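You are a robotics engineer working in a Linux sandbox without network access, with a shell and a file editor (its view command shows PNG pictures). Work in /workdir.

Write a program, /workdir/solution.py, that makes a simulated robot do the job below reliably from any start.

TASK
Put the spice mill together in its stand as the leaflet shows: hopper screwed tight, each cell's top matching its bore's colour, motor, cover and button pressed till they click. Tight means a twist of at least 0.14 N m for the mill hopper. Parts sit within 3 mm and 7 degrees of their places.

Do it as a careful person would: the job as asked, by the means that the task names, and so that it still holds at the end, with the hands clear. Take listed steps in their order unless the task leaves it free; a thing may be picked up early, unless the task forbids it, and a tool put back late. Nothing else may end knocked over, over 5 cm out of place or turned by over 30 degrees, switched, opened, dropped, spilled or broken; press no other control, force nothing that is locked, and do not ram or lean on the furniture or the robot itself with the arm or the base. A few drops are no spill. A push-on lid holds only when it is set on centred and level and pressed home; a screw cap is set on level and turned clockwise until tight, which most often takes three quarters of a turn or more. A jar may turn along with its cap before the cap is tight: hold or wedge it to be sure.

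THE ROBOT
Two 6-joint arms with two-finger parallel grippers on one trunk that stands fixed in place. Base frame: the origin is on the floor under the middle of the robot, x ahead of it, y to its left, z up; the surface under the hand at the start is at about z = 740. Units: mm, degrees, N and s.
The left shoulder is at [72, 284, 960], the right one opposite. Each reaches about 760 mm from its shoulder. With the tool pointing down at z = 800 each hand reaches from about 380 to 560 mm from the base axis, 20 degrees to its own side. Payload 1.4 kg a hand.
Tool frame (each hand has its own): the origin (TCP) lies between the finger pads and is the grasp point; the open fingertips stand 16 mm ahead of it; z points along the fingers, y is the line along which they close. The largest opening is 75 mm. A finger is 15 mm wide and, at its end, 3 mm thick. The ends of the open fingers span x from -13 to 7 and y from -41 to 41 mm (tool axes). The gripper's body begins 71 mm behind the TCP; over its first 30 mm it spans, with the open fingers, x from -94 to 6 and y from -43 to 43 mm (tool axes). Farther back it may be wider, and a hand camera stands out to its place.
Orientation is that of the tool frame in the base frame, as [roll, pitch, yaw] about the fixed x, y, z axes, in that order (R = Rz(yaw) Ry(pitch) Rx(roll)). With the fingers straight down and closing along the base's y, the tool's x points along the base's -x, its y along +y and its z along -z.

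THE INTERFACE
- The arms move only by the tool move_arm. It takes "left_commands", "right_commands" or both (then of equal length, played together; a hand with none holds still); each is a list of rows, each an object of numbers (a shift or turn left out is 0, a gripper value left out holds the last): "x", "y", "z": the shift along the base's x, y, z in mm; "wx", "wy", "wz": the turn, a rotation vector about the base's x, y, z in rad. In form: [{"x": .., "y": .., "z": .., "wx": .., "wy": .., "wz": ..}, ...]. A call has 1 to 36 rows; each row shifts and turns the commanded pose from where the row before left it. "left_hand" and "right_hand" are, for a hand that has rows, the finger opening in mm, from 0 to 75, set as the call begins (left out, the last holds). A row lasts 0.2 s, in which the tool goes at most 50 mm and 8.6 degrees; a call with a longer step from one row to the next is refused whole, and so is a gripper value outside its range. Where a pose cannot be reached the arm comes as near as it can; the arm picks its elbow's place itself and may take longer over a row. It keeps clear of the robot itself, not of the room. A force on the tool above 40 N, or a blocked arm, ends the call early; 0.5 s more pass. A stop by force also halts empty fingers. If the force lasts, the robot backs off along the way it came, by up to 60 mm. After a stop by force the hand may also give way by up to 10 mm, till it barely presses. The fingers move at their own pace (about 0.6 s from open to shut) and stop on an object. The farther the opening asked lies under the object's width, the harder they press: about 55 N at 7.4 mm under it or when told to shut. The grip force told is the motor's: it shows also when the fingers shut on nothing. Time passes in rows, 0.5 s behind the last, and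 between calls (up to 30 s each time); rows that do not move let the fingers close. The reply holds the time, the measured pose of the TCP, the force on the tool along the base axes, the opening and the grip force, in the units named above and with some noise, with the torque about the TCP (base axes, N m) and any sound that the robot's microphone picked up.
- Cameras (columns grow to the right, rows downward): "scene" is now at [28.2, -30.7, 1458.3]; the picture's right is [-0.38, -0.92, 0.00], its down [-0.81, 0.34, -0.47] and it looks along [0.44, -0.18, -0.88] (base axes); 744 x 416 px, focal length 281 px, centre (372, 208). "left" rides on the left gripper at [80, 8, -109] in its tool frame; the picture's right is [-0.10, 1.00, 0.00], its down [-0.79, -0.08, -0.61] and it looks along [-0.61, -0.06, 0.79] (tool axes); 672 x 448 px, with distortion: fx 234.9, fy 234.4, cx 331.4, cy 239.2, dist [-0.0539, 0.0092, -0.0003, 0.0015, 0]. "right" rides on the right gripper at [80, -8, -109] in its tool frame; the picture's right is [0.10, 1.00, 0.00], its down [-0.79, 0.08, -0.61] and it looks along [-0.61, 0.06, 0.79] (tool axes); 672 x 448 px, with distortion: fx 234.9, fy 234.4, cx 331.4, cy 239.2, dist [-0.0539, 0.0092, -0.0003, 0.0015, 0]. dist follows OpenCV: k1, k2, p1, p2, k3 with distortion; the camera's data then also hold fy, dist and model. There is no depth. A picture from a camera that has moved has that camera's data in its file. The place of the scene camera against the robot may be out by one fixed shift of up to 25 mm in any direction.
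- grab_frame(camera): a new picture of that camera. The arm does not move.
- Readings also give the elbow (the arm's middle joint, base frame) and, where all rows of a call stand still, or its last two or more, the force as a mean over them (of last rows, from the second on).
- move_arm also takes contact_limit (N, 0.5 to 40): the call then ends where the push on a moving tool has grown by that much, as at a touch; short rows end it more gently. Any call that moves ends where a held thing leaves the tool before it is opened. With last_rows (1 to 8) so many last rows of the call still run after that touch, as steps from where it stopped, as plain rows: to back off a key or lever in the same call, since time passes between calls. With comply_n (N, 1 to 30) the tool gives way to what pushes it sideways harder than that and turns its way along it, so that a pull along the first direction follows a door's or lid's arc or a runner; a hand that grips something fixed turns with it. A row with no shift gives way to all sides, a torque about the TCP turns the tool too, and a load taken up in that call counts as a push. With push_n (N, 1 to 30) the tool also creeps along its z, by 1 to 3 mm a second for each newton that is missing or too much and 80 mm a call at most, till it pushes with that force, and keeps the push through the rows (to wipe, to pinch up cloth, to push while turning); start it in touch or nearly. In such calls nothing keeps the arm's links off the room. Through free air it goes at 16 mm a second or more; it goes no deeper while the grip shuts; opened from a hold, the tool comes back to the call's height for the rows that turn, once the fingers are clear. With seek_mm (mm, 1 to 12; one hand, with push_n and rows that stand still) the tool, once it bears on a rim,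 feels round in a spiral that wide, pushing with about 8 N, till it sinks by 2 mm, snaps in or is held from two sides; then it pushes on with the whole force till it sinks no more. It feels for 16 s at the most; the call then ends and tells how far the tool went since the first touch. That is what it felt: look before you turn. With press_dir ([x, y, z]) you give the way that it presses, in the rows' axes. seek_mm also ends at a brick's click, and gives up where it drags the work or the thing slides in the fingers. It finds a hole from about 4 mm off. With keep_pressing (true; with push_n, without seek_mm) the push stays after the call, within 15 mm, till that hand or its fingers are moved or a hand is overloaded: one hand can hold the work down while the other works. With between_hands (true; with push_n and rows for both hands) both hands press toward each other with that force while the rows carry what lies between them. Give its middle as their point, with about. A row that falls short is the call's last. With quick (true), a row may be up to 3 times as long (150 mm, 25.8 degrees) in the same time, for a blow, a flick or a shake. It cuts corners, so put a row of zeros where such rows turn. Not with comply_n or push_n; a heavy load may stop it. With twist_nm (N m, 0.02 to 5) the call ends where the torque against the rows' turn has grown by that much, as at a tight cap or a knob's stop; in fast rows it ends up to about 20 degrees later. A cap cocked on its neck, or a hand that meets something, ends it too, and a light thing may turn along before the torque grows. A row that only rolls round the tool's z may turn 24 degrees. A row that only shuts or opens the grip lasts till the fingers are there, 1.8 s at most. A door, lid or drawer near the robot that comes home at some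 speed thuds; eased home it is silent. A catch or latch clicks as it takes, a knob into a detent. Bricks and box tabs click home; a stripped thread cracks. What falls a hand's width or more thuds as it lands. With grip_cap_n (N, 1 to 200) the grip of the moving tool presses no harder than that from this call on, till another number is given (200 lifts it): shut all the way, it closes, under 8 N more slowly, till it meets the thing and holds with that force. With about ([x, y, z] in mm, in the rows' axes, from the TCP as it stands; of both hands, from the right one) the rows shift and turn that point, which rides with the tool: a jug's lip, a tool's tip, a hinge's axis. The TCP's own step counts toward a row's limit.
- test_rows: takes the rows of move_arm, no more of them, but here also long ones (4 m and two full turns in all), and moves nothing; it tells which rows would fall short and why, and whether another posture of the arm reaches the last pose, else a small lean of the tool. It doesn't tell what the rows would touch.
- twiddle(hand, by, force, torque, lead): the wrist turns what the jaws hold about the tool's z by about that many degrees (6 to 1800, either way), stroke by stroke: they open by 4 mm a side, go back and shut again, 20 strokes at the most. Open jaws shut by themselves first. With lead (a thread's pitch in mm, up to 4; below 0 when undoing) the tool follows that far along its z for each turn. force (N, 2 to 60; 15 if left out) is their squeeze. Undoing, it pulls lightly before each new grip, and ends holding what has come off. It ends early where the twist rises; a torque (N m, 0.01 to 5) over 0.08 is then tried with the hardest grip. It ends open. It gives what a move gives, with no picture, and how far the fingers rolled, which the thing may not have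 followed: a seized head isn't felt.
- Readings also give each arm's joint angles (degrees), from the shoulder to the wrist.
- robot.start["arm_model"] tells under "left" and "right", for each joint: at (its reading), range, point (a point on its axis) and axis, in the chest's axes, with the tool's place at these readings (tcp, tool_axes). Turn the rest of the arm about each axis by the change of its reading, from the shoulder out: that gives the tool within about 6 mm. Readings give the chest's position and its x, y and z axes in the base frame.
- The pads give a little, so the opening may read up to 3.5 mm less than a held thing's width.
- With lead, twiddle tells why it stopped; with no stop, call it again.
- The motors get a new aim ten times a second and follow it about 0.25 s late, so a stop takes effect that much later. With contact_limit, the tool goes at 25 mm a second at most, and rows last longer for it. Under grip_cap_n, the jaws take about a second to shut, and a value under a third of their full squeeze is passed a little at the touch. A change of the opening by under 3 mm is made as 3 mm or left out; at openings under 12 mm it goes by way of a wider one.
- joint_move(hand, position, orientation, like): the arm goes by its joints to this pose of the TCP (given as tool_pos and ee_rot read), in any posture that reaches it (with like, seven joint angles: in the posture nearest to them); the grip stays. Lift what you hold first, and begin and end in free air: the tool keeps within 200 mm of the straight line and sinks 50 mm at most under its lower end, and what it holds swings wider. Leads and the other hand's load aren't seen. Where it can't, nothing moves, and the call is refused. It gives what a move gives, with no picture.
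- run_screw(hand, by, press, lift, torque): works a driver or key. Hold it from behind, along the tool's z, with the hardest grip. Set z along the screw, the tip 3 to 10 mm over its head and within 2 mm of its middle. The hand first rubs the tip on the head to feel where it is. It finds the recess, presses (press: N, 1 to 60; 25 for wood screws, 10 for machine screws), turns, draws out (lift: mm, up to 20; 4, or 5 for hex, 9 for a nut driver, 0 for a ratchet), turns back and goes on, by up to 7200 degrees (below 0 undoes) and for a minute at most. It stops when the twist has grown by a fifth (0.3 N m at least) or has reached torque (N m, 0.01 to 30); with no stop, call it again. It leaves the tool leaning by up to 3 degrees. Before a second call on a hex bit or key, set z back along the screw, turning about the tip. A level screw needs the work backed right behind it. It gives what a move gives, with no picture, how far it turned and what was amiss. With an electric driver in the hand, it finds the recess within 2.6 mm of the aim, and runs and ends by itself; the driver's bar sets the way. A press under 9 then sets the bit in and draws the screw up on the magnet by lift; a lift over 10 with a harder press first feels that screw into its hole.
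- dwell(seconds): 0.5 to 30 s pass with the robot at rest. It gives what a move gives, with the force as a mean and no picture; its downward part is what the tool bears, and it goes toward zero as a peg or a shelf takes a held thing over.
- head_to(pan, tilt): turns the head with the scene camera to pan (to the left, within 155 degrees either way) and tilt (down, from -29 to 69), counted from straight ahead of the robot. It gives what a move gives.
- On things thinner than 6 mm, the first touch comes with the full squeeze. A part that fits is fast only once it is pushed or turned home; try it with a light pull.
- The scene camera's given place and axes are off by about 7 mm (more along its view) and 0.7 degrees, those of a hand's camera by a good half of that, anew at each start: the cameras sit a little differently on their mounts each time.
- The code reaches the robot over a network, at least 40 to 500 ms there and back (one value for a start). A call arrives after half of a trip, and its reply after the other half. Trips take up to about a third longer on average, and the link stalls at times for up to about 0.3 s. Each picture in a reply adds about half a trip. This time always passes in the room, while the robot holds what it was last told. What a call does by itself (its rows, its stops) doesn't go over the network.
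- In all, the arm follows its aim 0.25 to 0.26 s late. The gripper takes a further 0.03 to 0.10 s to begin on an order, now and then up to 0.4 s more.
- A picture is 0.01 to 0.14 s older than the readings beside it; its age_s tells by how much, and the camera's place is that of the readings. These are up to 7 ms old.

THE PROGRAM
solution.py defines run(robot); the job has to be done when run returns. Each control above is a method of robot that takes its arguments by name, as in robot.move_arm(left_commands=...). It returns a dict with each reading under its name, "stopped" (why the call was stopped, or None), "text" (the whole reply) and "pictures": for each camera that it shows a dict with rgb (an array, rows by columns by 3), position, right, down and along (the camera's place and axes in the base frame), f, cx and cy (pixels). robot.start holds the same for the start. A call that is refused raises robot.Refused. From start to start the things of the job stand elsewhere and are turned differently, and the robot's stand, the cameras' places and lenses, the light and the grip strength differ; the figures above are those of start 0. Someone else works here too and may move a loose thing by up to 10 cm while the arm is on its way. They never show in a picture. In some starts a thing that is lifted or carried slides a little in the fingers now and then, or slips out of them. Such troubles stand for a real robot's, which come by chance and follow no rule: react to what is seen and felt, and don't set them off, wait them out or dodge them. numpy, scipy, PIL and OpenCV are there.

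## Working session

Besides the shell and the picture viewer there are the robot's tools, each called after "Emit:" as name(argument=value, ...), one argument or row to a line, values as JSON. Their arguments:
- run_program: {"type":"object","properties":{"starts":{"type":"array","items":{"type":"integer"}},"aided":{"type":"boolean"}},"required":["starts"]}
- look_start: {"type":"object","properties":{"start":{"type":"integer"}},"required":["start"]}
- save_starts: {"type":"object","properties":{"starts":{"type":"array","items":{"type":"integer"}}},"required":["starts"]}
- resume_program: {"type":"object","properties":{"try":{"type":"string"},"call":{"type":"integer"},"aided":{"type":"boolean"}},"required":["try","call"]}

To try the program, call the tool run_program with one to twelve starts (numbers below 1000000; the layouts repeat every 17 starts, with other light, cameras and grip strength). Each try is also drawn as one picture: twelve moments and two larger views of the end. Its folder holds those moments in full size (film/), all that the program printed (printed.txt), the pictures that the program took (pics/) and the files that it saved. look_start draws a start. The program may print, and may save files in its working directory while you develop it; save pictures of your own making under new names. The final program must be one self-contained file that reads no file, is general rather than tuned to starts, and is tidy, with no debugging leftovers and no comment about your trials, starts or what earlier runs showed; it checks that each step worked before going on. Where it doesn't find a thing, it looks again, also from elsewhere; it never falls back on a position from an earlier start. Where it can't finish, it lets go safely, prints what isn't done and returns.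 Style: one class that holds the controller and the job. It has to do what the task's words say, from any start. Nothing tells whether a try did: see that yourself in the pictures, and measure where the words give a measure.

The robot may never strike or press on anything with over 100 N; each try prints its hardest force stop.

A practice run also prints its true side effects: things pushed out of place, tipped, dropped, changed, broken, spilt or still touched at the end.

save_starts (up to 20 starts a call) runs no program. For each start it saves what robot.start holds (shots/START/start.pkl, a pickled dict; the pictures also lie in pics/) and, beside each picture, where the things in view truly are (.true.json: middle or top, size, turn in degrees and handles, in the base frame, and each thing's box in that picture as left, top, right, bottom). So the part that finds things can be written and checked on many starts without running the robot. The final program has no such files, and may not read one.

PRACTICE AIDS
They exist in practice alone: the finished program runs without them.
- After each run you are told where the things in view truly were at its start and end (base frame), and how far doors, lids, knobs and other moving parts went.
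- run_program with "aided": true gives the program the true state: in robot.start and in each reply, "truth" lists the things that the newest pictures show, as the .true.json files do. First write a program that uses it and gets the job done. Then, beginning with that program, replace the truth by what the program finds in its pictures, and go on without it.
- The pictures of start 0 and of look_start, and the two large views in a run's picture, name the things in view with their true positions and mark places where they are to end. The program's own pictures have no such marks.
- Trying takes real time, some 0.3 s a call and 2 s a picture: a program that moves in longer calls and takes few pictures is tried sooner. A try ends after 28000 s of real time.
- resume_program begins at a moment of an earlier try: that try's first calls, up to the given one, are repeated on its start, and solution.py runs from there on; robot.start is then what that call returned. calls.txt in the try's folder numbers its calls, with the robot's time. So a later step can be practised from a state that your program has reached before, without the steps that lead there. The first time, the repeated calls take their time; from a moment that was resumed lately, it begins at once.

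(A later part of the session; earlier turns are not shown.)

View /workdir/tmp/cells_055.png

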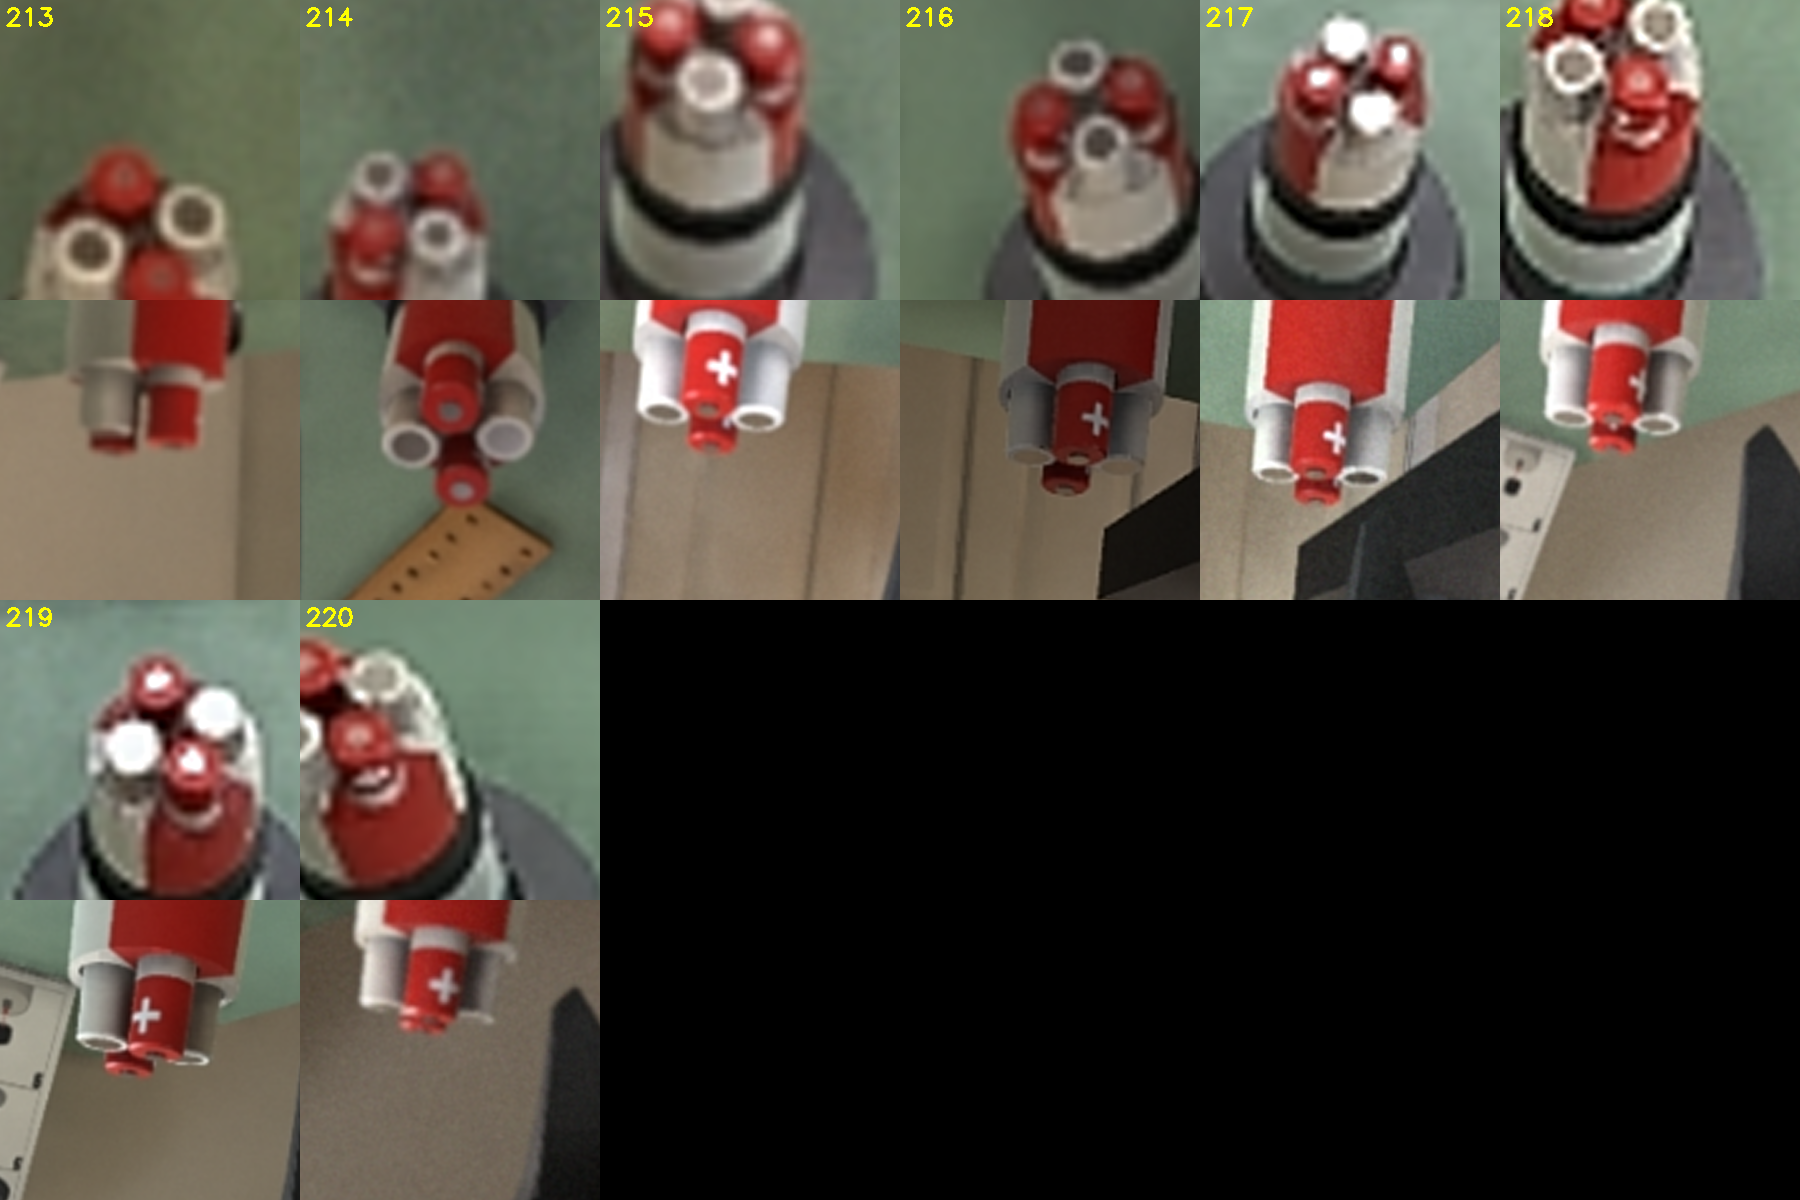

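View /workdir/runs/054_start206/film.png

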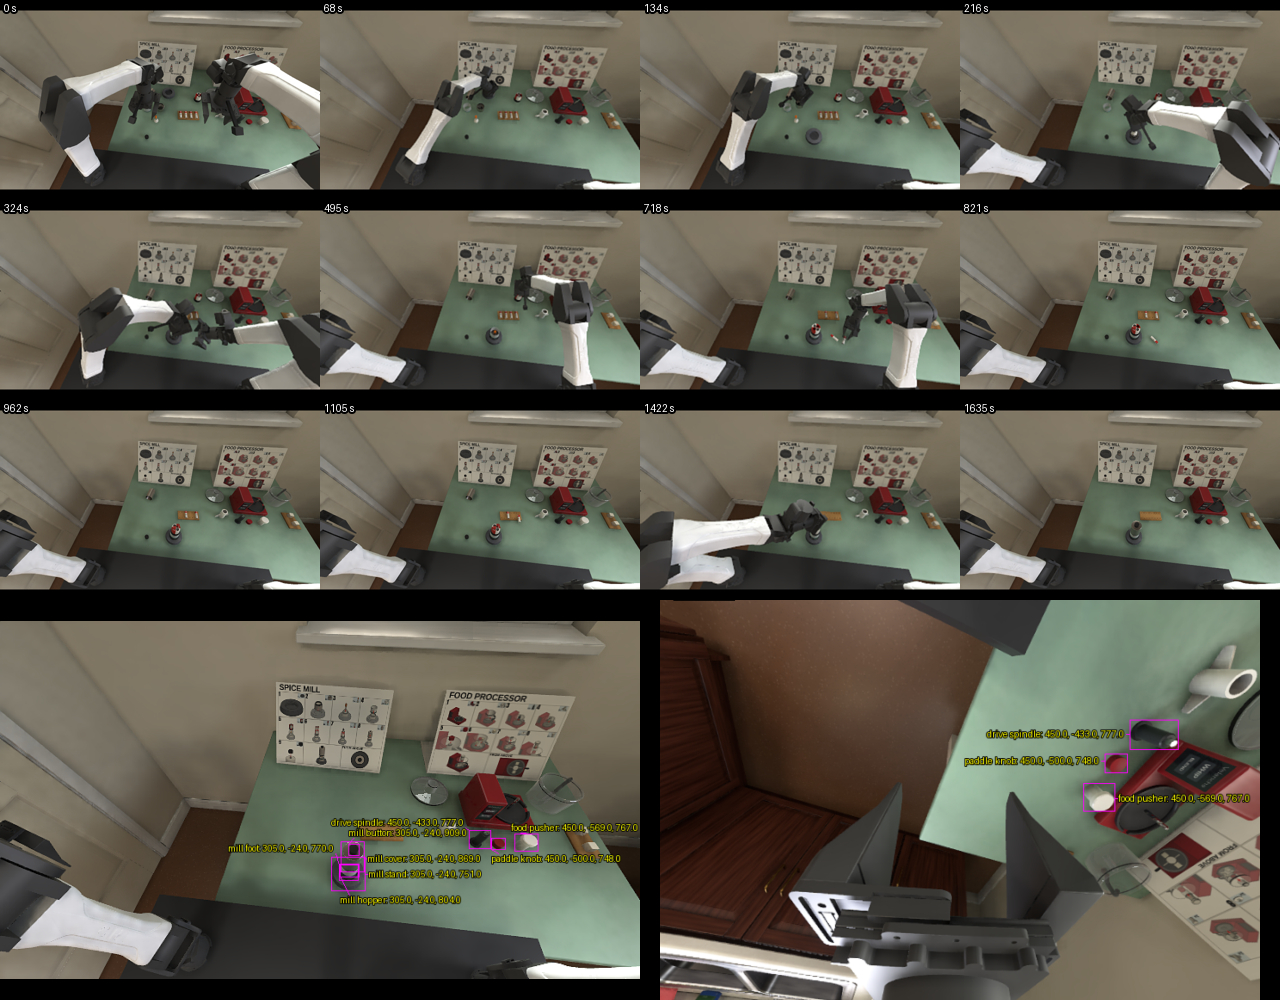

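```bash
cd /workdir; cmp solution.py old/final_054.py && echo same; grep -c "^class " solution.py; grep -n "print(" solution.py; grep -niE "debug|todo|start [0-9]|trial run|earlier run" solution.py; cat runs/05[45]_*/printed.txt | sort | uniq -c
```

```text
same
1
1941:                print(f"Trouble: {trouble}.")
1947:                print("Not done:", ", ".join(STEPS[index:]))
1950:            print("The mill is put together.")
     17 The mill is put together.
      2 Trouble: no free way for the left arm.
      5 Trouble: the cell slipped out of the fingers.
      1 Trouble: the cover does not go into its seat.
      1 Trouble: the cover slipped out of the fingers.
      3 Trouble: the fingers did not close on the cell.
      1 Trouble: the foot is not quite where it seemed to be.
      1 Trouble: the foot is not where it seemed to be.
      1 Trouble: the motor is not quite where it seemed to be.
      1 Trouble: the motor slipped out of the fingers.
      1 Trouble: the stand is not quite where it seemed to be.
      1 Trouble: the stand is not where it seemed to be.
```

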